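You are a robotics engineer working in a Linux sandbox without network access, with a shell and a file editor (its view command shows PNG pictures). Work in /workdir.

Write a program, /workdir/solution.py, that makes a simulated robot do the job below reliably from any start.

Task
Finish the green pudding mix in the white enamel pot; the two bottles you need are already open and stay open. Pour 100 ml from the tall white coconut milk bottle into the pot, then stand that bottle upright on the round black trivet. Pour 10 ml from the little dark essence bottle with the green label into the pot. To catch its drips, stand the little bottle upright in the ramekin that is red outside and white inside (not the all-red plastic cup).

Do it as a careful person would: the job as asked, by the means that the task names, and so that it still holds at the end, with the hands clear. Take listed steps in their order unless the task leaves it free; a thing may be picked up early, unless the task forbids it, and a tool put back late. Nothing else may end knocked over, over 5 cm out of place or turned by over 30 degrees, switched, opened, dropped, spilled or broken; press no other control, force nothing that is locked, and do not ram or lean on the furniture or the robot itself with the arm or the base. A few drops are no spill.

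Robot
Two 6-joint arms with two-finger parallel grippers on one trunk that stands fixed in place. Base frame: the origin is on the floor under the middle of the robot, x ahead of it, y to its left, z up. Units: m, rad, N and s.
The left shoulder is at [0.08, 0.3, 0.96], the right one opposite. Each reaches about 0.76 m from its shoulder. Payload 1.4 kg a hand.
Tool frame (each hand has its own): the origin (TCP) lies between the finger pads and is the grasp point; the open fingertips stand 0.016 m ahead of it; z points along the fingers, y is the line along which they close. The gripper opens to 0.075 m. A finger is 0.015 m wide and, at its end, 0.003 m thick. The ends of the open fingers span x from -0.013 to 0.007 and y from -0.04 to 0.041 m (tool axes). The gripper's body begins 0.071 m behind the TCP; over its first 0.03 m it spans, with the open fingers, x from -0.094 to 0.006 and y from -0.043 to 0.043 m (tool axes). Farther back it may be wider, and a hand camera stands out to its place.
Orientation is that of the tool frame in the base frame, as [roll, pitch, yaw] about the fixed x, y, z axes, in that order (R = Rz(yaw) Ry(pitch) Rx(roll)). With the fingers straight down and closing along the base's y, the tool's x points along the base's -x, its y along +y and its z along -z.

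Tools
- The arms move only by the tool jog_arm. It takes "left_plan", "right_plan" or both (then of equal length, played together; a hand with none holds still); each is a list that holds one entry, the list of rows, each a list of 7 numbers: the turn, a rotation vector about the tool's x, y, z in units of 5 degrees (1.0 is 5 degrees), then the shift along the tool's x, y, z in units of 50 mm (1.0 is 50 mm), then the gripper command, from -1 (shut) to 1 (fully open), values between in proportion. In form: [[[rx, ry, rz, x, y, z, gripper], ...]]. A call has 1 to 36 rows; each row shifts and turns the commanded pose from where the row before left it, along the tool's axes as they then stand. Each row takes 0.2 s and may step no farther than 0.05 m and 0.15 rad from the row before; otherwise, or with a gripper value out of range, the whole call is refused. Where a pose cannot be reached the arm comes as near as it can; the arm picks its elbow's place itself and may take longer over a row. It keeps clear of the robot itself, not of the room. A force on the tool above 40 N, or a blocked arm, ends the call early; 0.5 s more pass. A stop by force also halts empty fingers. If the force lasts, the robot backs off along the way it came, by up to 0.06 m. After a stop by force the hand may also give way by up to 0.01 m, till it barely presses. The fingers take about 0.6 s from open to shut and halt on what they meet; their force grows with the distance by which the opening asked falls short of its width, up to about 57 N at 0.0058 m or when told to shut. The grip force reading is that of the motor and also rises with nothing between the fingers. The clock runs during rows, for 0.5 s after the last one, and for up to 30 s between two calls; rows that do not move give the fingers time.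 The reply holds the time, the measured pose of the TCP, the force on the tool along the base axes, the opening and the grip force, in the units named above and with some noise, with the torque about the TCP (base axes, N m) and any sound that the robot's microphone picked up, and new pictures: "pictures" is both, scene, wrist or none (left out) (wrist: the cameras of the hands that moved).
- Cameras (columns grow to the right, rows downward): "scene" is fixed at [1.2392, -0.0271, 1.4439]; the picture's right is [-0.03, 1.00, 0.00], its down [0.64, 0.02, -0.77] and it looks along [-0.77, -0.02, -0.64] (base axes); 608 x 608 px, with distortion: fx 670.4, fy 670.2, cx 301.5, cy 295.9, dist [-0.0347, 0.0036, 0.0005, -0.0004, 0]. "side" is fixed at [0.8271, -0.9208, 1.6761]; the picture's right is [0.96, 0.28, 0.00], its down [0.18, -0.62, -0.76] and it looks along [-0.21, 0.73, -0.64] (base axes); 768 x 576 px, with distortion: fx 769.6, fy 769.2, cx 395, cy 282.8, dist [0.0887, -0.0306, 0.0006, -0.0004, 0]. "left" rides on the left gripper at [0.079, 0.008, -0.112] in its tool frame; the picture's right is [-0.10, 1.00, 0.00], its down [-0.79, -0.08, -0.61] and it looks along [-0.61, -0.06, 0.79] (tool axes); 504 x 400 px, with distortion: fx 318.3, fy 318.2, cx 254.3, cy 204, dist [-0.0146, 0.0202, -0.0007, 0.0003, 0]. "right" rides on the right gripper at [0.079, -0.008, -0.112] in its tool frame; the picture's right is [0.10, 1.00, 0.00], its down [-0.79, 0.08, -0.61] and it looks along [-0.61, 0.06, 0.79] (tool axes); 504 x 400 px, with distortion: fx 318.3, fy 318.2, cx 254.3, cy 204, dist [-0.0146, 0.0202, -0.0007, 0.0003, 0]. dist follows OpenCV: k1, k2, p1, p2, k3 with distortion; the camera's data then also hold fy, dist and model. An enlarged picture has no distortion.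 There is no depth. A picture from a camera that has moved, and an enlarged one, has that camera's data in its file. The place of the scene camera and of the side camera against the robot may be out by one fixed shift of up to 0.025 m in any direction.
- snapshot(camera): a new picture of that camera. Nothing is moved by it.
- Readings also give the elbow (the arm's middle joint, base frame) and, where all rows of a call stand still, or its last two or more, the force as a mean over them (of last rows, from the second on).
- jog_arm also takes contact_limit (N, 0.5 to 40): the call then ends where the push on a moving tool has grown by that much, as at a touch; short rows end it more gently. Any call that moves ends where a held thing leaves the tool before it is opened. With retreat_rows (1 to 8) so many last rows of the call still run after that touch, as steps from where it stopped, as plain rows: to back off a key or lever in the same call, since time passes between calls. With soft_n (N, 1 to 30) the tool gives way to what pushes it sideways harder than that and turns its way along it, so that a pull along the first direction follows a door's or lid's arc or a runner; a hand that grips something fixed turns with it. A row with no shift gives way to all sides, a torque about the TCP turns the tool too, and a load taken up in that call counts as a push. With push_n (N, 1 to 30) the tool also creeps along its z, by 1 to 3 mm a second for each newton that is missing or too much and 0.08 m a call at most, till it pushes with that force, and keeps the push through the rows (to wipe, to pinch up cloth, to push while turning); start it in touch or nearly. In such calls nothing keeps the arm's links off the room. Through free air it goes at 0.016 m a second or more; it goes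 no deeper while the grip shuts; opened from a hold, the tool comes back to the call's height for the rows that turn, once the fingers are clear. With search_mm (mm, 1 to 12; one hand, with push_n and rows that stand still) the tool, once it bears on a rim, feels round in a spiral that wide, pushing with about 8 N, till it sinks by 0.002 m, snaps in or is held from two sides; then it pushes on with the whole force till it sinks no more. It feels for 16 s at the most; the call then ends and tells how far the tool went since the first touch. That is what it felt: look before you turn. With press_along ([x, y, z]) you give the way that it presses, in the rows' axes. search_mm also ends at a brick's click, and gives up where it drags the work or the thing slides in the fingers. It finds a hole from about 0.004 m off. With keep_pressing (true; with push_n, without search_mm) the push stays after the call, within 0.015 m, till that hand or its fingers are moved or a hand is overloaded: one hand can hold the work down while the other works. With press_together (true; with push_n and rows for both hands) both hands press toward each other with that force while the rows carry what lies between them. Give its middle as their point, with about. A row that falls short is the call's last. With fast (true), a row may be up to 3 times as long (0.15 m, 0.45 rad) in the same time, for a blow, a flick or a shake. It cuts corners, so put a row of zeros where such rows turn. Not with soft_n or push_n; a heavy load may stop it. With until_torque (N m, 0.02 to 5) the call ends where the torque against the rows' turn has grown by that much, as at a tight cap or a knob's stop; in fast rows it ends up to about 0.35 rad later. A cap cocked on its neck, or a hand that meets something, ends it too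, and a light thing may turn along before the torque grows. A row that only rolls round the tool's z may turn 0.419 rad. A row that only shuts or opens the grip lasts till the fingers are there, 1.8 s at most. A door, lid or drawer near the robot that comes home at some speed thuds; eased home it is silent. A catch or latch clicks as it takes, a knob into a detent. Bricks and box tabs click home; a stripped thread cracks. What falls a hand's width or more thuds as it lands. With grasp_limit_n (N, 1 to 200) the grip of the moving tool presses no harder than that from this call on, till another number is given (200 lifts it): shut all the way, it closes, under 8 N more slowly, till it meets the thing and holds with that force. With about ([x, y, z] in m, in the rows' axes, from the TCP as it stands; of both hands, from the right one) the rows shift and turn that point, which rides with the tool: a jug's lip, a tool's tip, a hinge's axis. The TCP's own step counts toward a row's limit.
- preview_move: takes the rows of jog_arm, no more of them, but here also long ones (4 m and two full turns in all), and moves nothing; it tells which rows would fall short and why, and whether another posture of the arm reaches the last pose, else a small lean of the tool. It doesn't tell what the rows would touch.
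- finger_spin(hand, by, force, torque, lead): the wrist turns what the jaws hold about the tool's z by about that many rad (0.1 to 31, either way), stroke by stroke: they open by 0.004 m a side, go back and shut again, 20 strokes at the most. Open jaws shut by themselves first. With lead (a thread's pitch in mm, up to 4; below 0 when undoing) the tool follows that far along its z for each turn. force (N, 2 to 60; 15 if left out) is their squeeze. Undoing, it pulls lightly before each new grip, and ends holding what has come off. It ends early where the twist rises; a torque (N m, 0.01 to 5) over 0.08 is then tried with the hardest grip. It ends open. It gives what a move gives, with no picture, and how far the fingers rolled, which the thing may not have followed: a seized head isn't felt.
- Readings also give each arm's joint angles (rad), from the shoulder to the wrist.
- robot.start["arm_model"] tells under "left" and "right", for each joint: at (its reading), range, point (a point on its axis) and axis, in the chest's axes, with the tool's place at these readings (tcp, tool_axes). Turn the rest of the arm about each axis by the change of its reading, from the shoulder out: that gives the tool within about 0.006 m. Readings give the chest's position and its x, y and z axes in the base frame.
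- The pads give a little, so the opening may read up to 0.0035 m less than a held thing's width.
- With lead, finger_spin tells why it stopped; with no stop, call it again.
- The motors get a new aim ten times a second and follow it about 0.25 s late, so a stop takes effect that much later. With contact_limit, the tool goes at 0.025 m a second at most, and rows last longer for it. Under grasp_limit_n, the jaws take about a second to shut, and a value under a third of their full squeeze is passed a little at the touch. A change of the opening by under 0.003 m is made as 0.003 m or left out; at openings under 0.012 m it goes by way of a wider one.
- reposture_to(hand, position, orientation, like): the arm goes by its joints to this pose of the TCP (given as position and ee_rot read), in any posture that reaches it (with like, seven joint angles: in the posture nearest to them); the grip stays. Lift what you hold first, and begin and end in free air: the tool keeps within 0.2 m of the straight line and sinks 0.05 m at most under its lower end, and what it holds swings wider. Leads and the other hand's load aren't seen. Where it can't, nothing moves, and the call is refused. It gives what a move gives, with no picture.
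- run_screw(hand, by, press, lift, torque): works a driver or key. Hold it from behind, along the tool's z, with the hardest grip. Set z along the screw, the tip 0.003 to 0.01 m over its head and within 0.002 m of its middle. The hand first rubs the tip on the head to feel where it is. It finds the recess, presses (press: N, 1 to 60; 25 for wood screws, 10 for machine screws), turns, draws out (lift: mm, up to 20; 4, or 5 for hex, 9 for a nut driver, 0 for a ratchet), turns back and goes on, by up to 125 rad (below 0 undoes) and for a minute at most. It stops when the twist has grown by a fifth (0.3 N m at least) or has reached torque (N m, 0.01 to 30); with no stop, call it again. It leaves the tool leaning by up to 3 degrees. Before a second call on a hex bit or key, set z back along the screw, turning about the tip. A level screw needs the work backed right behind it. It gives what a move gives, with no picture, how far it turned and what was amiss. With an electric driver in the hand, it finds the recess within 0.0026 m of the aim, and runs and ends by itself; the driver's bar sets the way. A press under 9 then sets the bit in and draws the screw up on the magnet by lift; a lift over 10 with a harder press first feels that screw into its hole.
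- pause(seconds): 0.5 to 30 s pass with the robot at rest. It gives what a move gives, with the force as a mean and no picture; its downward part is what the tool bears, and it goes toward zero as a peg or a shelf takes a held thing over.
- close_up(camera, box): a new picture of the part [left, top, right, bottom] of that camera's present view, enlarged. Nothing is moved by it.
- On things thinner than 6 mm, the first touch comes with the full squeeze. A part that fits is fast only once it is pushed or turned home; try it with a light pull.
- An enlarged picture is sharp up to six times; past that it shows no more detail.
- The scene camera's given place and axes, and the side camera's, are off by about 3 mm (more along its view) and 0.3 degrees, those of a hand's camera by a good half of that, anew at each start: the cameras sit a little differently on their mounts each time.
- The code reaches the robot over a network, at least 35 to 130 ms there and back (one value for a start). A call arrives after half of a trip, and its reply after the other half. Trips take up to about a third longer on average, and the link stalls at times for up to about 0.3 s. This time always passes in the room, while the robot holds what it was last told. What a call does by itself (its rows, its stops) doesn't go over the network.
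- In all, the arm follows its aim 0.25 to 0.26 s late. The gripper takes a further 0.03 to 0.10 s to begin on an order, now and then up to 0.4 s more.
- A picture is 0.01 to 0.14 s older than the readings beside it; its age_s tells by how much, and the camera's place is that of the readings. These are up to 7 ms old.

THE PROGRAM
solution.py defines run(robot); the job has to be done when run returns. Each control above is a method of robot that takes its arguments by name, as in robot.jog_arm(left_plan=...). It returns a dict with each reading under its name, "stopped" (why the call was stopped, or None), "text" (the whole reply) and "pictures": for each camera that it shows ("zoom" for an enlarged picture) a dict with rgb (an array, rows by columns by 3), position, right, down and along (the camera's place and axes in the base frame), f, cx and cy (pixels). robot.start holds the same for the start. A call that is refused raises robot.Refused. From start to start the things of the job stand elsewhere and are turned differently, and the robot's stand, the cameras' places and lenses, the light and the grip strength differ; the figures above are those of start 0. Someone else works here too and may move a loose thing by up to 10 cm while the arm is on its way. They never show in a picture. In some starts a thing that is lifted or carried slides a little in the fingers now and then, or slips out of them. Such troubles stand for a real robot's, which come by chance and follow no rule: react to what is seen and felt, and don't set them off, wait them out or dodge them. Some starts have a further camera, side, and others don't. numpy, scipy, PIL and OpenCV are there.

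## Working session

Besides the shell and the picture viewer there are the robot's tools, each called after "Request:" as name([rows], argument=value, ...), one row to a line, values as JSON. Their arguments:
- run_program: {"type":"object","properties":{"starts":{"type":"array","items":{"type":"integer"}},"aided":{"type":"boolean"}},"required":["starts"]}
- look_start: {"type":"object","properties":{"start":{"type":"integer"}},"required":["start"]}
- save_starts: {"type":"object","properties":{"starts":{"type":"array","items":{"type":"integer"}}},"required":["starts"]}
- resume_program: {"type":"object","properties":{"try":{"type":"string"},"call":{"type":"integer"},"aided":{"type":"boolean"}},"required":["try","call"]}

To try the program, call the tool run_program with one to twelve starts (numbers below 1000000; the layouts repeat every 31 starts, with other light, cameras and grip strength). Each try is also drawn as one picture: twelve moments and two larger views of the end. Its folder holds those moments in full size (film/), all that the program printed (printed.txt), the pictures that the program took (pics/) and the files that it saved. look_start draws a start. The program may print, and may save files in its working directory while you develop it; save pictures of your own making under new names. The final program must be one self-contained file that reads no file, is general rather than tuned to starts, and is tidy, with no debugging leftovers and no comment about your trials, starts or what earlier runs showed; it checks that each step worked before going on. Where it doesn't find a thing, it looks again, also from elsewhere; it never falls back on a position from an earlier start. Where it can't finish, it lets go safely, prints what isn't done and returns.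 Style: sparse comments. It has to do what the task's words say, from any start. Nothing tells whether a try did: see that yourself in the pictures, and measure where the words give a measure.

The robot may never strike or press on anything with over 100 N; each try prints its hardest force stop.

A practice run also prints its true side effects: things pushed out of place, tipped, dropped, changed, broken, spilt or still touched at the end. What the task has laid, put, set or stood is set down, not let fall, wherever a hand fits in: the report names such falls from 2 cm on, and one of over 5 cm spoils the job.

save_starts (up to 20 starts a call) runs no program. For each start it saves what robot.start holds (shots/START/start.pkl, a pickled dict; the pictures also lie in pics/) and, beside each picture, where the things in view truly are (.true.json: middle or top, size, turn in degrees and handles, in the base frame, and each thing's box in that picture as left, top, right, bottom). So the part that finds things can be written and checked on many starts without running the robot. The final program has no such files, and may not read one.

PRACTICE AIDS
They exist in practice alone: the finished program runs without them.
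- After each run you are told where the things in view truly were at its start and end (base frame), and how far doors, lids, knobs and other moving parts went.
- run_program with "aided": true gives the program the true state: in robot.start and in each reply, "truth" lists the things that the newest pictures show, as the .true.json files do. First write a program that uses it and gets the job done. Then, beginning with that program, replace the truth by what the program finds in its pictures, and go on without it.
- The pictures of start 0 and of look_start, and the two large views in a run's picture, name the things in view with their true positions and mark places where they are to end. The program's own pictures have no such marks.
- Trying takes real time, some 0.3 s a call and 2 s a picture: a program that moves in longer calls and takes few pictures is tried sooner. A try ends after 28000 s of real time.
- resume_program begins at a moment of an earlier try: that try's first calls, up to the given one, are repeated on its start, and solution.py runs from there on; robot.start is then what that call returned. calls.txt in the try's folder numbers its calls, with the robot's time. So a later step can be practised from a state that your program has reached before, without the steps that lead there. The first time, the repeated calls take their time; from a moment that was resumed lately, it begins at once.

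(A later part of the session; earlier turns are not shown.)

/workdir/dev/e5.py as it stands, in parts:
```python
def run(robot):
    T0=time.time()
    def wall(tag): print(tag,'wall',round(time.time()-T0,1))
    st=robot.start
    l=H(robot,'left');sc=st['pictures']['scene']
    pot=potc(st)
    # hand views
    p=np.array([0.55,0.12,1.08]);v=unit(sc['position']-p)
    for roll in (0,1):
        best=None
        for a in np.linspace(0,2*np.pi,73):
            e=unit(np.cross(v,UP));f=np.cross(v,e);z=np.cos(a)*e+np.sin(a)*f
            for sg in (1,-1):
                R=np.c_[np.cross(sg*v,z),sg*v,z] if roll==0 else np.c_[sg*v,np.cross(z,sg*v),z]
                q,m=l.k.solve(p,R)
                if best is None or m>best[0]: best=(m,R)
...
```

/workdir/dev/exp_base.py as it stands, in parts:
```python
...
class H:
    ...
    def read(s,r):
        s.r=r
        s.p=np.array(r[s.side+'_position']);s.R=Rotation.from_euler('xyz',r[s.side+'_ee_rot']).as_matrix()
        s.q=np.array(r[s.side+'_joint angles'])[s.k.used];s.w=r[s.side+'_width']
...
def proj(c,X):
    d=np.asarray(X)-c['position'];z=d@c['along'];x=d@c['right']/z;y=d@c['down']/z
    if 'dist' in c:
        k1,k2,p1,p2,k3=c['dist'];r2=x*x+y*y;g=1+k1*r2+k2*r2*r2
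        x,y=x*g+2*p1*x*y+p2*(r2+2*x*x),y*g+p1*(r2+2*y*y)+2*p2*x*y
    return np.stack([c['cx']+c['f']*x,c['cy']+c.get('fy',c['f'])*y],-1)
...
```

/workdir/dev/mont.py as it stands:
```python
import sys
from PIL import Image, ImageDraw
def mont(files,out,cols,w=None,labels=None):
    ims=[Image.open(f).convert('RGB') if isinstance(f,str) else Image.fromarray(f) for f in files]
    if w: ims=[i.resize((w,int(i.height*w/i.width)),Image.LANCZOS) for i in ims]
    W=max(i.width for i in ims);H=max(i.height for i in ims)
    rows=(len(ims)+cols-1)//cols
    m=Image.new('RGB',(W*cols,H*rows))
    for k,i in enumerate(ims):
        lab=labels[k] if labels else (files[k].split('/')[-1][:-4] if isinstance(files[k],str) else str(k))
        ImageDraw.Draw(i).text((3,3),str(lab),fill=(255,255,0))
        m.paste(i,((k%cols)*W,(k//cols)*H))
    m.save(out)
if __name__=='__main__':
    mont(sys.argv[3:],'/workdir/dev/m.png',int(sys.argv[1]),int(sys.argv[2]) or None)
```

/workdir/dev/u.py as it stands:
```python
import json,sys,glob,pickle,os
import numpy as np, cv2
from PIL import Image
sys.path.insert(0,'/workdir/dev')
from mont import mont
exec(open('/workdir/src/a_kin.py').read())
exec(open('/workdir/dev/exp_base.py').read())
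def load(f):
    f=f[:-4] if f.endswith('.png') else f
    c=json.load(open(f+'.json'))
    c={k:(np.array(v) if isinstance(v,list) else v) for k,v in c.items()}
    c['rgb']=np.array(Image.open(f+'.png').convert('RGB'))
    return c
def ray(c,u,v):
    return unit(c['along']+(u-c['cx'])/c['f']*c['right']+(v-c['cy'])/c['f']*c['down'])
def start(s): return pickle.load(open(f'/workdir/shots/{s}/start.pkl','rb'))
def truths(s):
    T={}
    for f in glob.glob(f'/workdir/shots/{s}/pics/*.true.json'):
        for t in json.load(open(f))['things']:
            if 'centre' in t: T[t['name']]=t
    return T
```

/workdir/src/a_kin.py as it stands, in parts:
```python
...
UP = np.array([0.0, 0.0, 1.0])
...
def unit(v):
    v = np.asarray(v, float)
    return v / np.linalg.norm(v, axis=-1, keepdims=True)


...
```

Request:
run_program(starts=[0,14], aided=true)

```text
start 0: the program ran to its end; ended at 104 s after 46 calls; force stops 0; side effects: none; picture: runs/007_start0/film.png
truly, at the start (base frame, m): coconut milk bottle middle [0.706, -0.119, 0.859], turned -64.0 degrees; enamel pot middle [0.722, 0.099, 0.806], turned -45.0 degrees; trivet top [0.63, -0.282, 0.778], turned 121.0 degrees; pandan essence bottle middle [0.375, 0.162, 0.805], turned 10.0 degrees; ramekin middle [0.477, -0.008, 0.783], turned -29.0 degrees; fluted pudding mould middle [0.423, 0.338, 0.795], turned -45.0 degrees; gas knob middle [0.224, 0.421, 0.807], turned to 0.0 degrees (shut 0.0, open 170.0); cartridge cover middle [0.347, 0.533, 0.842], turned to -0.0 degrees (shut 0.0, open 120.0); cartridge lock middle [0.366, 0.525, 0.798], slid to 0.0 (shut 0.0, open 0.01); trivet middle [0.63, -0.282, 0.769], turned 121.0 degrees; banana slice middle [0.567, 0.448, 0.768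], turned -167.0 degrees; lid middle [0.622, 0.297, 0.767], turned -45.0 degrees; banana slice middle [0.547, 0.477, 0.768], turned -150.0 degrees; banana slice middle [0.601, 0.439, 0.768], turned -178.0 degrees; banana slice middle [0.58, 0.482, 0.768], turned -141.0 degrees; banana slice middle [0.55, 0.512, 0.768], turned 125.0 degrees
truly, at the end (base frame, m): coconut milk bottle middle [0.706, -0.119, 0.859], turned -64.0 degrees; enamel pot middle [0.722, 0.099, 0.806], turned -45.0 degrees; trivet top [0.63, -0.282, 0.778], turned 121.0 degrees; pandan essence bottle middle [0.37, 0.157, 0.805], turned 15.0 degrees; ramekin middle [0.477, -0.008, 0.783], turned -29.0 degrees; lid middle [0.87, -0.049, 0.768], turned -45.0 degrees; whisk middle [0.823, 0.219, 0.784], turned -47.0 degrees; trivet middle [0.63, -0.282, 0.769], turned 121.0 degrees; lid middle [0.622, 0.297, 0.767], turned -45.0 degrees; yellow pudding cup middle [1.006, 0.228, 0.783], turned -45.0 degrees; agar box flap middle [0.817, 0.407, 0.835], turned to -0.0 degrees (shut 0.0, open 150.0); box of agar powder middle [0.819, 0.409, 0.797], turned -45.0 degrees; measuring jug middle [1.073, -0.066, 0.832], turned -35.0 degrees; spoon middle [0.969, -0.163, 0.769], turned -45.0 degrees; orange pudding cup middle [1.075, 0.164, 0.783], turned -28.0 degrees; fluted pudding mould middle [0.423, 0.338, 0.795], turned -45.0 degrees
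truly, parts that move: gas knob turns from 0 (shut) to 170 (open) degrees: 0 at the start, 0 to 0 on the way, 0 at the end; cartridge cover turns from 0 (shut) to 120 (open) degrees: -0 at the start, -0 to -0 on the way, -0 at the end; cartridge lock slides from 0 (shut) to 10 (open) mm: 0 at the start, 0 to 0 on the way, 0 at the end; agar box flap turns from 0 (shut) to 150 (open) degrees: -0 at the start, -0 to -0 on the way, -0 at the end
ne T [0.01, -0.04, -0.01] 42.0
{'name': 'pandan essence bottle', 'centre': [0.37, 0.157, 0.805], 'size': [0.035, 0.035, 0.09], 'yaw': 15.0, 'tilt': 0, 'foot_top_z': [0.76, 0.85]}
tilt 0 t 21.8 read 1.09 perr [  0.9907  -1.8839 -28.9833] q [0.3106 0.62   1.4435 0.1251 1.5708 0.    ] 1.1
tilt 50 t 24.4 read 49.61 perr [  0.1481  -0.6983 -29.4398] q [ 0.3106  1.004   1.2978 -0.4692  1.5708  0.8944] 0.96
   pics ref 0
pic wall 48.6
tilt 73 t 27.6 read 73.13 perr [  0.6614  -1.1178 -27.2542] q [ 0.3106  1.004   1.2979 -0.4693  1.5708  1.3889] 0.67
tilt 78 t 28.9 read 78.31 perr [  0.9837  -1.1668 -26.6131] q [ 0.3106  1.004   1.2979 -0.4693  1.5708  1.4971] 0.56
tilt wall 53.7
tilt 50 t 35.5 read 50.89 perr [  1.6481  -1.2983 -26.4398] q [ 0.3106  1.004   1.2978 -0.4692  1.5708  0.8944] 0.96
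wait wall 71.1
   pics after 0
pic wall 72.8
tilt 79 t 42.0 read 79.23 perr [  1.0666  -1.134  -27.3362] q [ 0.3106  1.004   1.2979 -0.4693  1.5708  1.5188] 0.54
tilt 84 t 43.5 read 84.27 perr [  0.8742  -0.0657 -27.4934] q [ 0.3106  1.004   1.2979 -0.4693  1.5708  1.6285] 0.43
tilt wall 78.8
tilt 50 t 50.2 read 50.77 perr [  1.7481  -1.1983 -26.7398] q [ 0.3106  1.004   1.2978 -0.4692  1.5708  0.8944] 0.96
wait wall 97.1
   pics after 0
pic wall 98.8
tilt 83 t 57.0 read 83.29 perr [  1.4268  -0.2992 -26.7574] q [ 0.3106  1.004   1.2979 -0.4693  1.5708  1.6064] 0.45
tilt 88 t 58.4 read 88.36 perr [  1.1935  -0.5375 -26.8517] q [ 0.3106  1.004   1.2979 -0.4693  1.5708  1.7174] 0.34
tilt wall 105.3
during wall 106.5
tilt 50 t 65.3 read 50.85 perr [  2.0481  -0.7983 -27.2398] q [ 0.3106  1.004   1.2978 -0.4692  1.5708  0.8944] 0.96
wait wall 124.5
   pics after 0
pic wall 126.2
tilt 87 t 72.4 read 87.22 perr [  1.4742   0.5118 -28.0106] q [ 0.3106  1.004   1.2979 -0.4693  1.5708  1.695 ] 0.36
tilt 92 t 73.8 read 92.16 perr [  1.5008   1.05   -28.3193] q [ 0.3106  1.004   1.2979 -0.4693  1.5708  1.8077] 0.25
tilt wall 132.2
tilt 50 t 80.9 read 50.97 perr [  2.1481  -0.2983 -27.6398] q [ 0.3106  1.004   1.2978 -0.4692  1.5708  0.8944] 0.96
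wait wall 151.8
   pics after 0
pic wall 153.7
tilt 97 t 88.3 read 97.36 perr [  0.9523   0.33   -28.2136] q [ 0.3106  1.004   1.2979 -0.4693  1.5708  1.9232] 0.14
tilt 102 t 89.7 read 102.21 perr [  1.125    0.4093 -28.2579] q [ 0.3106  1.004   1.2979 -0.4693  1.5708  2.0425] 0.02
tilt wall 161.2
tilt 50 t 99.2 read 50.77 perr [  2.1481  -0.5983 -27.5398] q [ 0.3106  1.004   1.2978 -0.4692  1.5708  0.8944] 0.96
   pics empty 0
pic wall 188.5

start 14: the program ran to its end; ended at 106 s after 46 calls; force stops 0; side effects: pandan tipped; pandan is still touched; picture: runs/007_start14/film.png
truly, at the start (base frame, m): coconut milk bottle middle [0.721, -0.099, 0.859], turned -45.0 degrees; enamel pot middle [0.687, 0.134, 0.806], turned -45.0 degrees; trivet top [0.624, -0.243, 0.778], turned -152.0 degrees; pandan essence bottle middle [0.368, 0.15, 0.805], turned -6.0 degrees; ramekin middle [0.455, -0.056, 0.783], turned 25.0 degrees; fluted pudding mould middle [0.387, 0.373, 0.795], turned -45.0 degrees; lid middle [0.587, 0.332, 0.767], turned -45.0 degrees; banana slice middle [0.531, 0.484, 0.768], turned -167.0 degrees; trivet middle [0.624, -0.243, 0.769], turned -152.0 degrees; banana slice middle [0.511, 0.512, 0.768], turned -150.0 degrees; banana slice middle [0.565, 0.475, 0.768], turned -178.0 degrees; gas knob middle [0.189, 0.456, 0.807], turned to 0.0 degrees (shut 0.0, open 170.0); cartridge lock middle [0.331, 0.56, 0.798], slid to 0.0 (shut 0.0, open 0.01); cartridge cover middle [0.312, 0.569, 0.842], turned to -0.0 degrees (shut 0.0, open 120.0); banana slice middle [0.544, 0.518, 0.768], turned -141.0 degrees; banana slice middle [0.515, 0.547, 0.768], turned 125.0 degrees
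truly, at the end (base frame, m): coconut milk bottle middle [0.721, -0.099, 0.859], turned -45.0 degrees; enamel pot middle [0.687, 0.134, 0.806], turned -45.0 degrees; trivet top [0.624, -0.243, 0.778], turned -152.0 degrees; pandan essence bottle middle [0.681, 0.11, 0.888], turned 25.0 degrees; ramekin middle [0.455, -0.056, 0.783], turned 25.0 degrees; whisk middle [0.788, 0.255, 0.784], turned -47.0 degrees; lid middle [0.834, -0.014, 0.768], turned -45.0 degrees; trivet middle [0.624, -0.243, 0.769], turned -152.0 degrees; lid middle [0.587, 0.332, 0.767], turned -45.0 degrees; yellow pudding cup middle [0.97, 0.263, 0.783], turned -45.0 degrees; agar box flap middle [0.781, 0.442, 0.835], turned to -0.0 degrees (shut 0.0, open 150.0); box of agar powder middle [0.783, 0.444, 0.797], turned -45.0 degrees; measuring jug middle [1.037, -0.03, 0.832], turned -35.0 degrees; spoon middle [0.933, -0.127, 0.769], turned -45.0 degrees; orange pudding cup middle [1.039, 0.199, 0.783], turned -28.0 degrees; banana slice middle [0.565, 0.475, 0.768], turned -178.0 degrees
truly, parts that move: gas knob turns from 0 (shut) to 170 (open) degrees: 0 at the start, 0 to 0 on the way, 0 at the end; cartridge lock slides from 0 (shut) to 10 (open) mm: 0 at the start, 0 to 0 on the way, 0 at the end; cartridge cover turns from 0 (shut) to 120 (open) degrees: -0 at the start, -0 to -0 on the way, -0 at the end; agar box flap turns from 0 (shut) to 150 (open) degrees: -0 at the start, -0 to -0 on the way, -0 at the end
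571 -0.002] w 0.0332 F [1.0, -0.4, -4.0] None T [-0.03, -0.1, -0.05] 50.4
{'name': 'pandan essence bottle', 'centre': [0.369, 0.161, 0.933], 'size': [0.035, 0.035, 0.09], 'yaw': -11.0, 'tilt': 2, 'foot_top_z': [0.887, 0.979]}
tilt 0 t 22.2 read 1.14 perr [-0.626  -1.9986  6.5559] q [0.2769 0.4523 1.7067 0.0246 1.5708 0.    ] 1.35
tilt 50 t 24.9 read 49.28 perr [-1.9904 -0.1553  2.2596] q [ 0.2769  0.851   1.6021 -0.6205  1.5708  0.8956] 0.92
   pics ref 47
pic wall 57.4
tilt 73 t 28.2 read 72.53 perr [-0.909  -0.2908  2.8118] q [ 0.2769  0.851   1.6021 -0.6205  1.5708  1.3882] 0.67
tilt 78 t 29.6 read 77.59 perr [-0.5135 -0.4725  2.869 ] q [ 0.2769  0.851   1.6021 -0.6205  1.5708  1.496 ] 0.56
tilt wall 67.5
tilt 50 t 36.2 read 50.18 perr [-0.1904 -0.7553  4.2596] q [ 0.2769  0.851   1.6021 -0.6205  1.5708  0.8956] 0.92
wait wall 105.6
   pics after 48
pic wall 108.3
tilt 79 t 42.9 read 78.49 perr [-0.3339 -0.0464  2.9491] q [ 0.2769  0.851   1.6021 -0.6205  1.5708  1.5177] 0.54
tilt 84 t 44.3 read 83.62 perr [0.168  0.2865 3.3083] q [ 0.2769  0.851   1.6021 -0.6205  1.5708  1.6269] 0.43
tilt wall 128.1
tilt 50 t 51.1 read 50.0 perr [-0.1904  0.0447  3.1596] q [ 0.2769  0.851   1.6021 -0.6205  1.5708  0.8956] 0.92
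wait wall 174.9
   pics after 47
pic wall 177.9
tilt 83 t 58.0 read 82.44 perr [-0.0797  0.1601  2.0411] q [ 0.2769  0.851   1.6021 -0.6205  1.5708  1.605 ] 0.45
tilt 88 t 59.4 read 87.51 perr [-0.0041  0.585   2.1632] q [ 0.2769  0.851   1.6021 -0.6205  1.5708  1.7155] 0.34
tilt wall 202.5
during wall 205.3
tilt 50 t 66.5 read 50.2 perr [-0.0904  0.2447  2.6596] q [ 0.2769  0.851   1.6021 -0.6205  1.5708  0.8956] 0.92
wait wall 253.4
   pics after 48
pic wall 256.5
tilt 87 t 73.5 read 86.3 perr [-0.1267  0.2418  1.9011] q [ 0.2769  0.851   1.6021 -0.6205  1.5708  1.6933] 0.37
tilt 92 t 74.8 read 91.51 perr [0.1242 0.142  2.409 ] q [ 0.2769  0.851   1.6021 -0.6205  1.5708  1.8055] 0.25
tilt wall 280.2
tilt 50 t 82.0 read 50.36 perr [-0.4904 -1.6553  2.3596] q [ 0.2769  0.851   1.6021 -0.6205  1.5708  0.8956] 0.92
wait wall 321.4
   pics after 48
pic wall 324.2
tilt 97 t 89.7 read 96.66 perr [-0.5797 -0.4167  1.7311] q [ 0.2769  0.851   1.6021 -0.6205  1.5708  1.9205] 0.14
tilt 102 t 91.1 read 101.58 perr [-0.1403  0.2242  1.6032] q [ 0.2769  0.851   1.6021 -0.6205  1.5708  2.0393] 0.02
tilt wall 345.0
tilt 50 t 100.8 read 50.14 perr [-0.2904  0.5447  1.3596] q [ 0.2769  0.851   1.6021 -0.6205  1.5708  0.8956] 0.92
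   pics empty 48
pic wall 398.6
```

```bash
cd /workdir; for R in $(ls -d runs/* | tail -2); do echo $R; grep -E 'wall|pics' $R/printed.txt | tr '\n' ';'; echo;  ls $R/pics/*.png | xargs -n1 basename | sed 's/.png//' | tr '\n' ' '; echo; done; grep -vE 'wall|pics|POSE' runs/*7_start0/printed.txt | cut -c1-170 | head -20
```

```text
runs/007_start0
move wall 4.7;zoom wall 6.0;move wall 11.0;zoom wall 12.5;wrist wall 19.0;   pics ref 0;pic wall 48.6;tilt wall 53.7;wait wall 71.1;   pics after 0;pic wall 72.8;tilt wall 78.8;wait wall 97.1;   pics after 0;pic wall 98.8;tilt wall 105.3;during wall 106.5;wait wall 124.5;   pics after 0;pic wall 126.2;tilt wall 132.2;wait wall 151.8;   pics after 0;pic wall 153.7;tilt wall 161.2;   pics empty 0;pic wall 188.5;
000_left 000_right 000_scene 000_side 002_zoom 005_zoom 007_left 010_left 012_left 018_zoom 026_zoom 034_zoom 037_zoom 043_zoom 051_zoom 056_left 060_zoom 
runs/007_start14
move wall 6.7;zoom wall 8.1;move wall 13.2;zoom wall 14.8;wrist wall 20.7;   pics ref 47;pic wall 57.4;tilt wall 67.5;wait wall 105.6;   pics after 48;pic wall 108.3;tilt wall 128.1;wait wall 174.9;   pics after 47;pic wall 177.9;tilt wall 202.5;during wall 205.3;wait wall 253.4;   pics after 48;pic wall 256.5;tilt wall 280.2;wait wall 321.4;   pics after 48;pic wall 324.2;tilt wall 345.0;   pics empty 48;pic wall 398.6;
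000_left 000_right 000_scene 000_side 002_zoom 005_zoom 007_left 010_left 012_left 018_zoom 026_zoom 034_zoom 037_zoom 043_zoom 051_zoom 056_left 060_zoom 
0.19335583587621552
view t 3.7 p [0.5483 0.1221 1.0818] err [-1.7  2.1  1.8] [ 0.48 -0.31  0.18] q [0.155 0.709 0.634 1.337 1.208 1.517] w 0.0749 F [4.5, 0.8, 2.9] None T [0.11, 0.04, -0.01]
-0.2698307792531838
unreachable [ 0.1911  0.9174  0.2403  1.5172  1.0385 -0.0197] -0.2698307792531838
view t 7.8 p [0.5236 0.1271 1.0567] err [-0.1257  2.0156 -2.8115] [0.28 0.57 0.52] q [ 0.188  0.866  0.353  1.463  1.044 -0.014] w 0.0749 F [-2.5, 0.7, -1.6] None T [0.01
in t 15.3 p [0.3673 0.1653 0.7963] err [-3.1202  1.2936 -2.7   ] [0.03 0.61 0.17] q [ 0.412  0.281  2.808 -0.899  1.569  0.003] w 0.0749 F [-3.0, 0.7, 2.6] None T [0.04, 
shut t 17.1 p [0.3687 0.1645 0.7974] err [-1.7202  0.4936 -1.6   ] [-0.01  0.44  0.1 ] q [ 0.412  0.283  2.805 -0.899  1.571  0.003] w 0.034 F [-0.7, -0.2, 0.8] [-0.89, 0
[-0.0468  0.0001 -0.0249]
!! stopped in row 7 (left hand): the held thing left the tool; the commanded pose is now the measured one ['time_s: 19.3', "left joints allow a turn about the tool's z of
lift t 19.3 p [0.3694 0.1642 0.9008] err [ -1.0202   0.1936 -38.2   ] [0.03 0.36 0.08] q [ 0.414 -0.236  2.641 -0.22   1.571  0.003] w 0.0 F [-0.1, 0.4, 0.2] None T [0.01
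{'name': 'pandan essence bottle', 'centre': [0.37, 0.157, 0.805], 'size': [0.035, 0.035, 0.09], 'yaw': 15.0, 'tilt': 0, 'foot_top_z': [0.76, 0.85]}
tilt 0 t 21.8 read 1.09 perr [  0.9907  -1.8839 -28.9833] q [0.3106 0.62   1.4435 0.1251 1.5708 0.    ] 1.1
tilt 50 t 24.4 read 49.61 perr [  0.1481  -0.6983 -29.4398] q [ 0.3106  1.004   1.2978 -0.4692  1.5708  0.8944] 0.96
tilt 73 t 27.6 read 73.13 perr [  0.6614  -1.1178 -27.2542] q [ 0.3106  1.004   1.2979 -0.4693  1.5708  1.3889] 0.67
tilt 78 t 28.9 read 78.31 perr [  0.9837  -1.1668 -26.6131] q [ 0.3106  1.004   1.2979 -0.4693  1.5708  1.4971] 0.56
tilt 50 t 35.5 read 50.89 perr [  1.6481  -1.2983 -26.4398] q [ 0.3106  1.004   1.2978 -0.4692  1.5708  0.8944] 0.96
tilt 79 t 42.0 read 79.23 perr [  1.0666  -1.134  -27.3362] q [ 0.3106  1.004   1.2979 -0.4693  1.5708  1.5188] 0.54
tilt 84 t 43.5 read 84.27 perr [  0.8742  -0.0657 -27.4934] q [ 0.3106  1.004   1.2979 -0.4693  1.5708  1.6285] 0.43
tilt 50 t 50.2 read 50.77 perr [  1.7481  -1.1983 -26.7398] q [ 0.3106  1.004   1.2978 -0.4692  1.5708  0.8944] 0.96
tilt 83 t 57.0 read 83.29 perr [  1.4268  -0.2992 -26.7574] q [ 0.3106  1.004   1.2979 -0.4693  1.5708  1.6064] 0.45
```

```bash
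cd /workdir
python3 dev/mont.py 4 500 runs/007_start0/pics/{002,005}_zoom.png runs/007_start14/pics/{007_left,012_left,018_zoom,034_zoom,037_zoom,043_zoom,051_zoom,056_left,060_zoom}.png runs/007_start14/pics/010_left.png
```

```text
(no output)
```

View /workdir/dev/m.png

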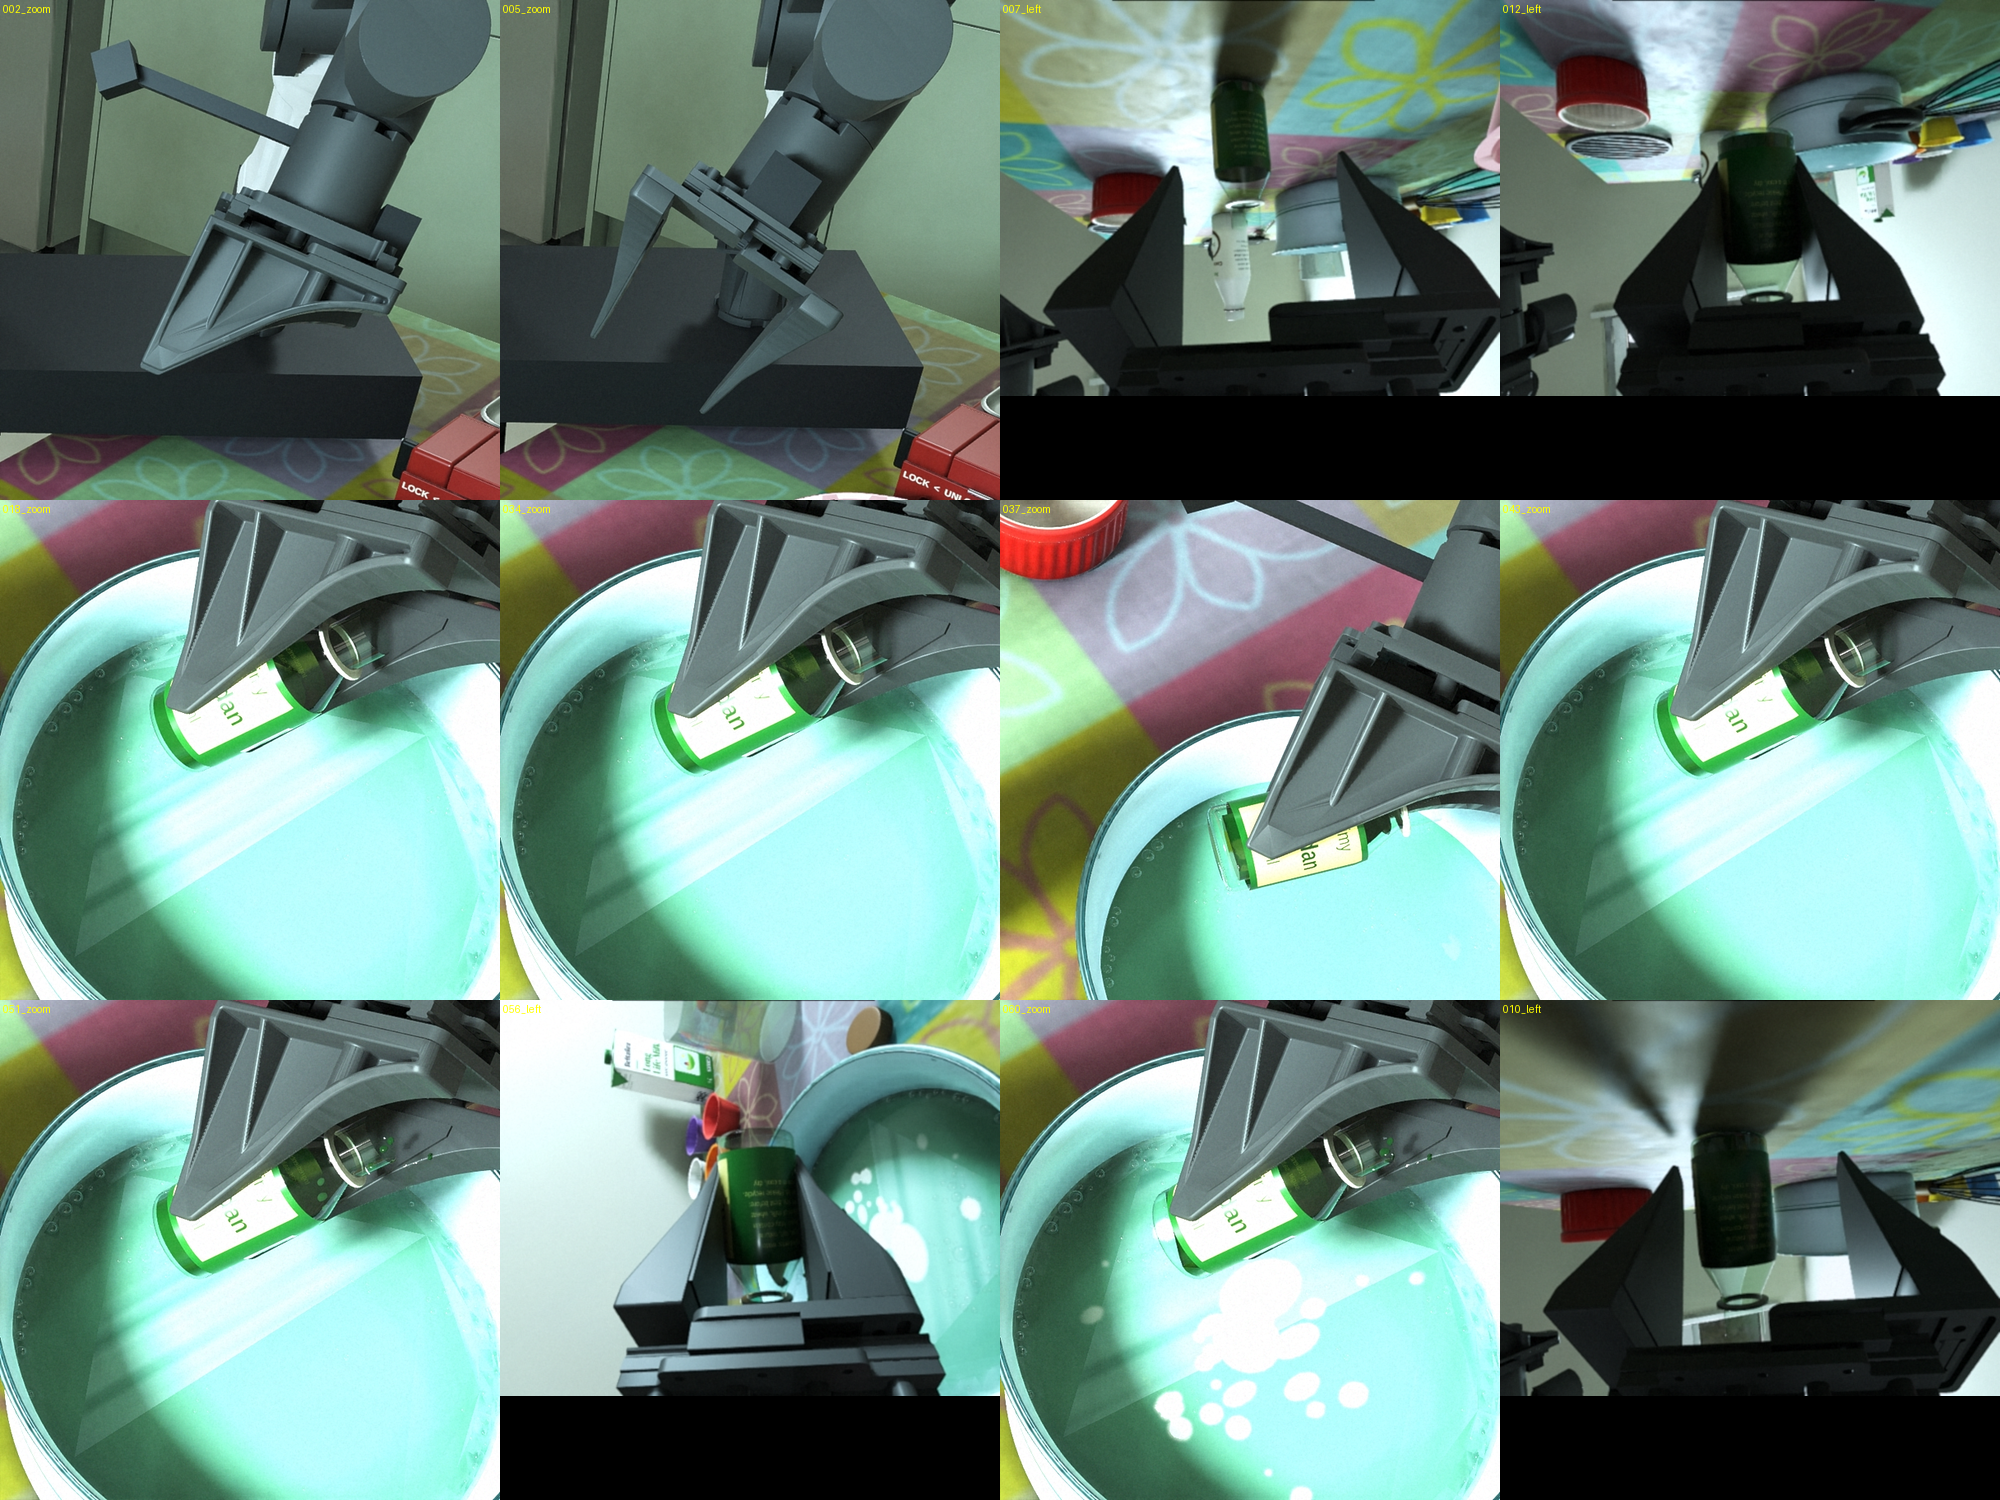

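```bash
cd /workdir
python3 - <<'E'
exec(open('/workdir/dev/u.py').read())
def merid(c,base,rr,z0,z1,s):
    v=unit((c['position']-base)*[1,1,0]);e=np.cross(UP,v)
    xs=np.arange(-rr,rr,s);zs=np.arange(z1,z0,-s)
    X=base+xs[None,:,None]*e+zs[:,None,None]*UP
    uv=proj(c,X).astype(np.float32)
    im=cv2.remap(c['rgb'],uv[...,0],uv[...,1],cv2.INTER_CUBIC)
    im=(255*(im/255.)**0.7).astype(np.uint8)
    for z in np.arange(0,z1,0.01):
        y=int((z1-z)/s);im[y,::4]=(255,0,255);cv2.putText(im,str(int(round(z*1000))),(0,y),0,0.35,(255,255,0))
    for x in np.arange(-0.2,0.2,0.01):
        if abs(x)<rr-s: im[::4,int((x+rr)/s)]=(255,0,255) if abs(x)>1e-5 else (255,255,0)
    return im
sh=np.array([0.017,-0.004,0.003])
P='runs/003_start0/pics/'
a=merid(load('runs/004_start0/pics/003_right'),np.array([0.7045,-0.1135,0.76]),0.05,0,0.215,0.00025)
b=merid(load(P+'002_zoom'),np.array([0.706,-0.119,0.76])+sh,0.05,-0.04,0.215,0.0003)
c=merid(load(P+'003_zoom'),np.array([0.375,0.162,0.76])+sh,0.03,-0.02,0.105,0.00015)
d=merid(load(P+'004_zoom'),np.array([0.477,-0.008,0.76])+sh,0.055,-0.04,0.09,0.00018)
H_=max(i.shape[0] for i in (a,b,c,d))
Image.fromarray(np.hstack([np.pad(i,((0,H_-i.shape[0]),(0,4),(0,0))) for i in (a,b,c,d)])).save('dev/m.png')
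# hand outline
txt=[l for l in open('runs/007_start0/printed.txt') if l.startswith('POSE')]
p,R=eval(txt[0][5:].replace('] [[','], [['));p=np.array(p);R=np.array(R)
c=load('runs/007_start0/pics/002_zoom');k=608/500
o=R.T@(c['position']-sh-p);print(o)
for (u,v),y in (((142,365),.04),((160,375),.04),((200,352),.04),((250,327),.04),((300,310),.045),((350,305),.05),((390,315),.055),((402,285),.055),((210,215),.055),((115,70),0),((92,52),0),((128,40),0),((102,100),0),((300,138),0),((420,215),0),((318,100),0),((418,140),0),((430,35),0)):
    r=R.T@ray(c,u*k,v*k);print((u,v),o+r*(np.sign(o[1])*y-o[1])/r[1])
p,R=eval(txt[1][5:].replace('] [[','], [['));p=np.array(p);R=np.array(R)
c=load('runs/007_start0/pics/005_zoom');o=R.T@(c['position']-sh-p);print(o)
for (u,v),x in (((93,337),0),((202,413),0),((130,195),-.09),((150,165),-.09),((340,315),-.09),((325,335),-.09),((320,250),-.05),((200,165),-.05)):
    r=R.T@ray(c,u*k,v*k);print((u,v),o+r*(x-o[0])/r[0])
# beam
c=load('shots/0/pics/000_scene');d=load('shots/0/pics/000_side')
c=load('runs/004_start0/pics/002_scene');k=608/500
for u,v in ((77,122),(93,92),(75,160)):
    r=ray(c,u*k,v*k)
    for z in (0.82,0.83,0.88,0.893): print((u,v),z,c['position']-sh+r*(z-c['position'][2]+sh[2])/r[2])
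E
```

```text
Traceback (most recent call last):
  File "<stdin>", line 16, in <module>
  File "<stdin>", line 10, in merid
IndexError: index 860 is out of bounds for axis 0 with size 860
```

View /workdir/dev/m.png

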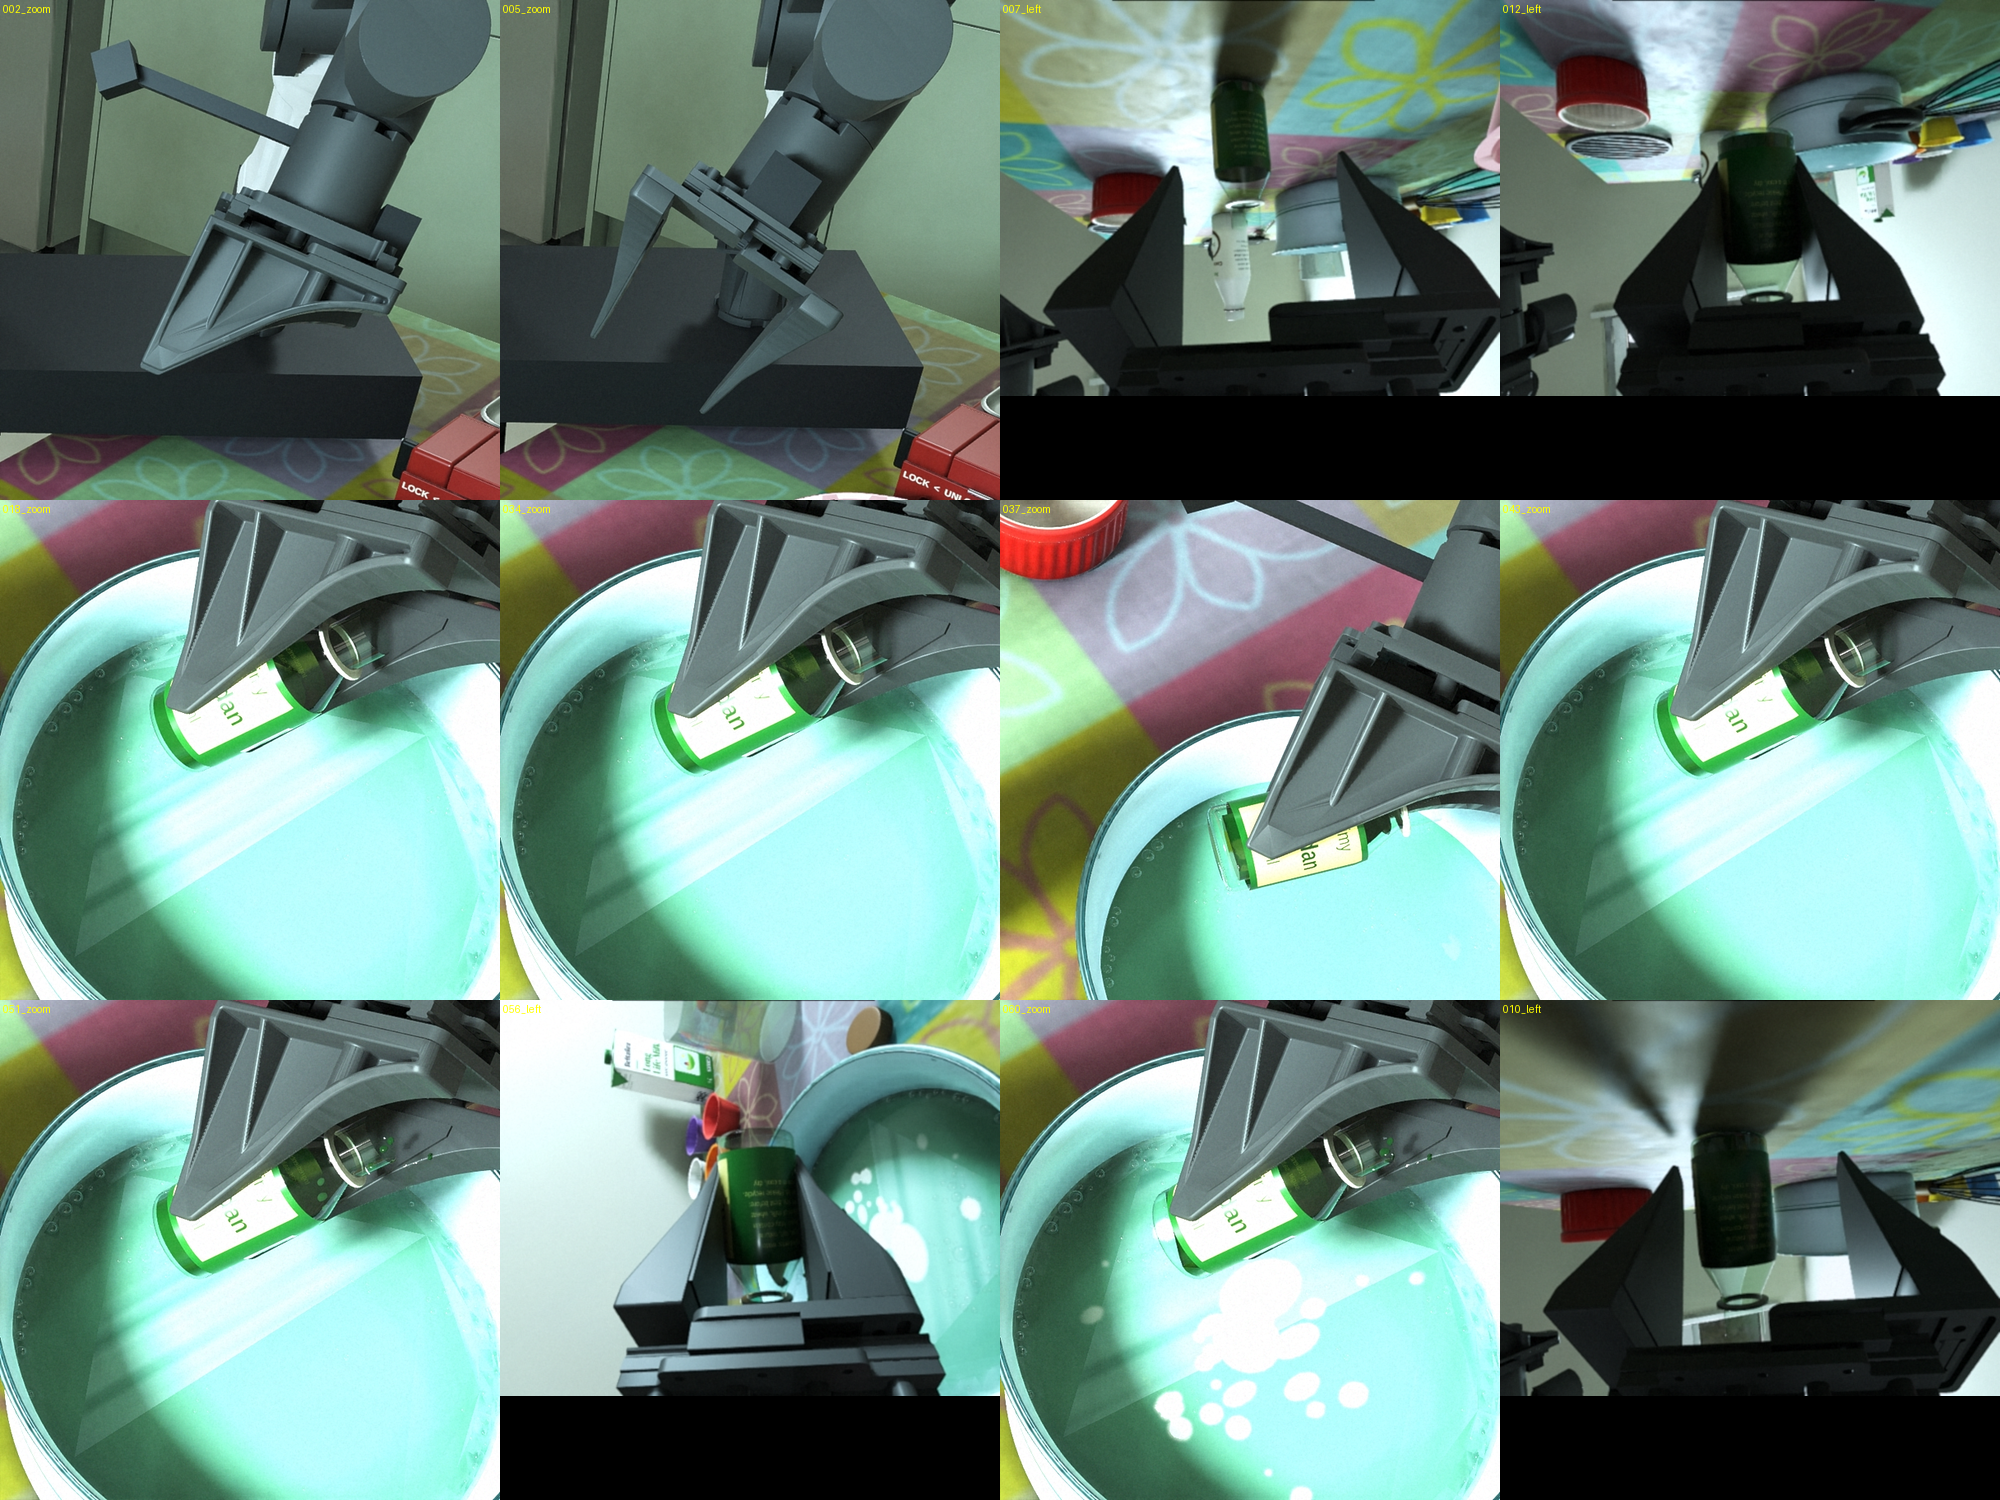

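```bash
cd /workdir; cat >> dev/u.py <<'E'
def merid(c,base,rr,z0,z1,s):
    v=unit((c['position']-base)*[1,1,0]);e=np.cross(UP,v)
    xs=np.arange(-rr,rr,s);zs=np.arange(z1,z0,-s)
    X=base+xs[None,:,None]*e+zs[:,None,None]*UP
    uv=proj(c,X).astype(np.float32)
    im=cv2.remap(c['rgb'],uv[...,0],uv[...,1],cv2.INTER_CUBIC)
    im=(255*(im/255.)**0.7).astype(np.uint8)
    for z in np.arange(0,z1,0.01):
        y=min(int((z1-z)/s),len(im)-1);im[y,::4]=(255,0,255);cv2.putText(im,str(int(round(z*1000))),(0,y),0,0.35,(255,255,0))
    for x in np.arange(-0.2,0.2,0.01):
        if abs(x)<rr-s: im[::4,int((x+rr)/s)]=(255,0,255) if abs(x)>1e-5 else (255,255,0)
    return im
def hcat(L,out='dev/m.png'):
    H_=max(i.shape[0] for i in L)
    Image.fromarray(np.hstack([np.pad(i,((0,H_-i.shape[0]),(0,4),(0,0))) for i in L])).save(out)
E
python3 - <<'E'
exec(open('/workdir/dev/u.py').read())
sh=np.array([0.017,-0.004,0.003])
P='runs/003_start0/pics/'
a=merid(load('runs/004_start0/pics/003_right'),np.array([0.7045,-0.1135,0.76]),0.05,0,0.215,0.00025)
b=merid(load(P+'002_zoom'),np.array([0.706,-0.119,0.76])+sh,0.05,-0.04,0.215,0.0003)
c=merid(load(P+'003_zoom'),np.array([0.375,0.162,0.76])+sh,0.03,-0.02,0.105,0.00015)
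d=merid(load(P+'004_zoom'),np.array([0.477,-0.008,0.76])+sh,0.055,-0.04,0.09,0.00018)
hcat((a,b,c,d))
txt=[l for l in open('runs/007_start0/printed.txt') if l.startswith('POSE')]
p,R=eval(txt[0][5:].replace('] [[','], [['));p=np.array(p);R=np.array(R)
c=load('runs/007_start0/pics/002_zoom');k=608/500
o=R.T@(c['position']-sh-p);print(o)
for (u,v),y in (((142,365),.04),((160,375),.04),((200,352),.04),((250,327),.04),((300,310),.045),((350,305),.05),((390,315),.055),((402,285),.055),((210,215),.055),((115,70),0),((92,52),0),((128,40),0),((102,100),0),((300,138),0),((420,215),0),((318,100),0),((418,140),0),((430,35),0)):
    r=R.T@ray(c,u*k,v*k);print((u,v),o+r*(np.sign(o[1])*y-o[1])/r[1])
p,R=eval(txt[1][5:].replace('] [[','], [['));p=np.array(p);R=np.array(R)
c=load('runs/007_start0/pics/005_zoom');o=R.T@(c['position']-sh-p);print(o)
for (u,v),x in (((93,337),0),((202,413),0),((130,195),-.09),((150,165),-.09),((340,315),-.09),((325,335),-.09),((320,250),-.05),((200,165),-.05)):
    r=R.T@ray(c,u*k,v*k);print((u,v),o+r*(x-o[0])/r[0])
c=load('runs/004_start0/pics/002_scene');k=608/500
for u,v in ((77,122),(93,92),(75,160)):
    r=ray(c,u*k,v*k)
    for z in (0.82,0.893): print((u,v),z,c['position']-sh+r*(z-c['position'][2]+sh[2])/r[2])
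E
```

```text
[ 0.0002 -0.7773  0.0001]
(142, 365) [ 0.0073 -0.04    0.0122]
(160, 375) [-0.0034 -0.04    0.0127]
(200, 352) [-0.016  -0.04   -0.0065]
(250, 327) [-0.0325 -0.04   -0.0283]
(300, 310) [-0.0501 -0.045  -0.046 ]
(350, 305) [-0.0701 -0.05   -0.058 ]
(390, 315) [-0.0888 -0.055  -0.0615]
(402, 285) [-0.0867 -0.055  -0.0763]
(210, 215) [ 0.0118 -0.055  -0.0671]
(115, 70) [ 0.0928  0.     -0.1169]
(92, 52) [ 0.1081  0.     -0.1201]
(128, 40) [ 0.0936  0.     -0.1328]
(102, 100) [ 0.092   0.     -0.1008]
(300, 138) [-0.0103  0.     -0.1253]
(420, 215) [-0.0836  0.     -0.1165]
(318, 100) [-0.0093  0.     -0.1454]
(418, 140) [-0.064   0.     -0.1482]
(430, 35) [-0.0437  0.     -0.1945]
[-0.811  -0.0167 -0.016 ]
(93, 337) [ 0.     -0.0419  0.015 ]
(202, 413) [0.     0.0355 0.0124]
(130, 195) [-0.09   -0.0673 -0.0551]
(150, 165) [-0.09   -0.068  -0.0721]
(340, 315) [-0.09    0.0532 -0.0687]
(325, 335) [-0.09    0.0537 -0.057 ]
(320, 250) [-0.05    0.0276 -0.0914]
(200, 165) [-0.05   -0.0496 -0.0899]
(77, 122) 0.82 [ 0.0303 -0.4644  0.82  ]
(77, 122) 0.893 [ 0.1704 -0.4125  0.893 ]
(93, 92) 0.82 [-0.1379 -0.4668  0.82  ]
(93, 92) 0.893 [ 0.022  -0.4146  0.893 ]
(75, 160) 0.82 [ 0.2036 -0.4226  0.82  ]
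(75, 160) 0.893 [ 0.3234 -0.3756  0.893 ]
```

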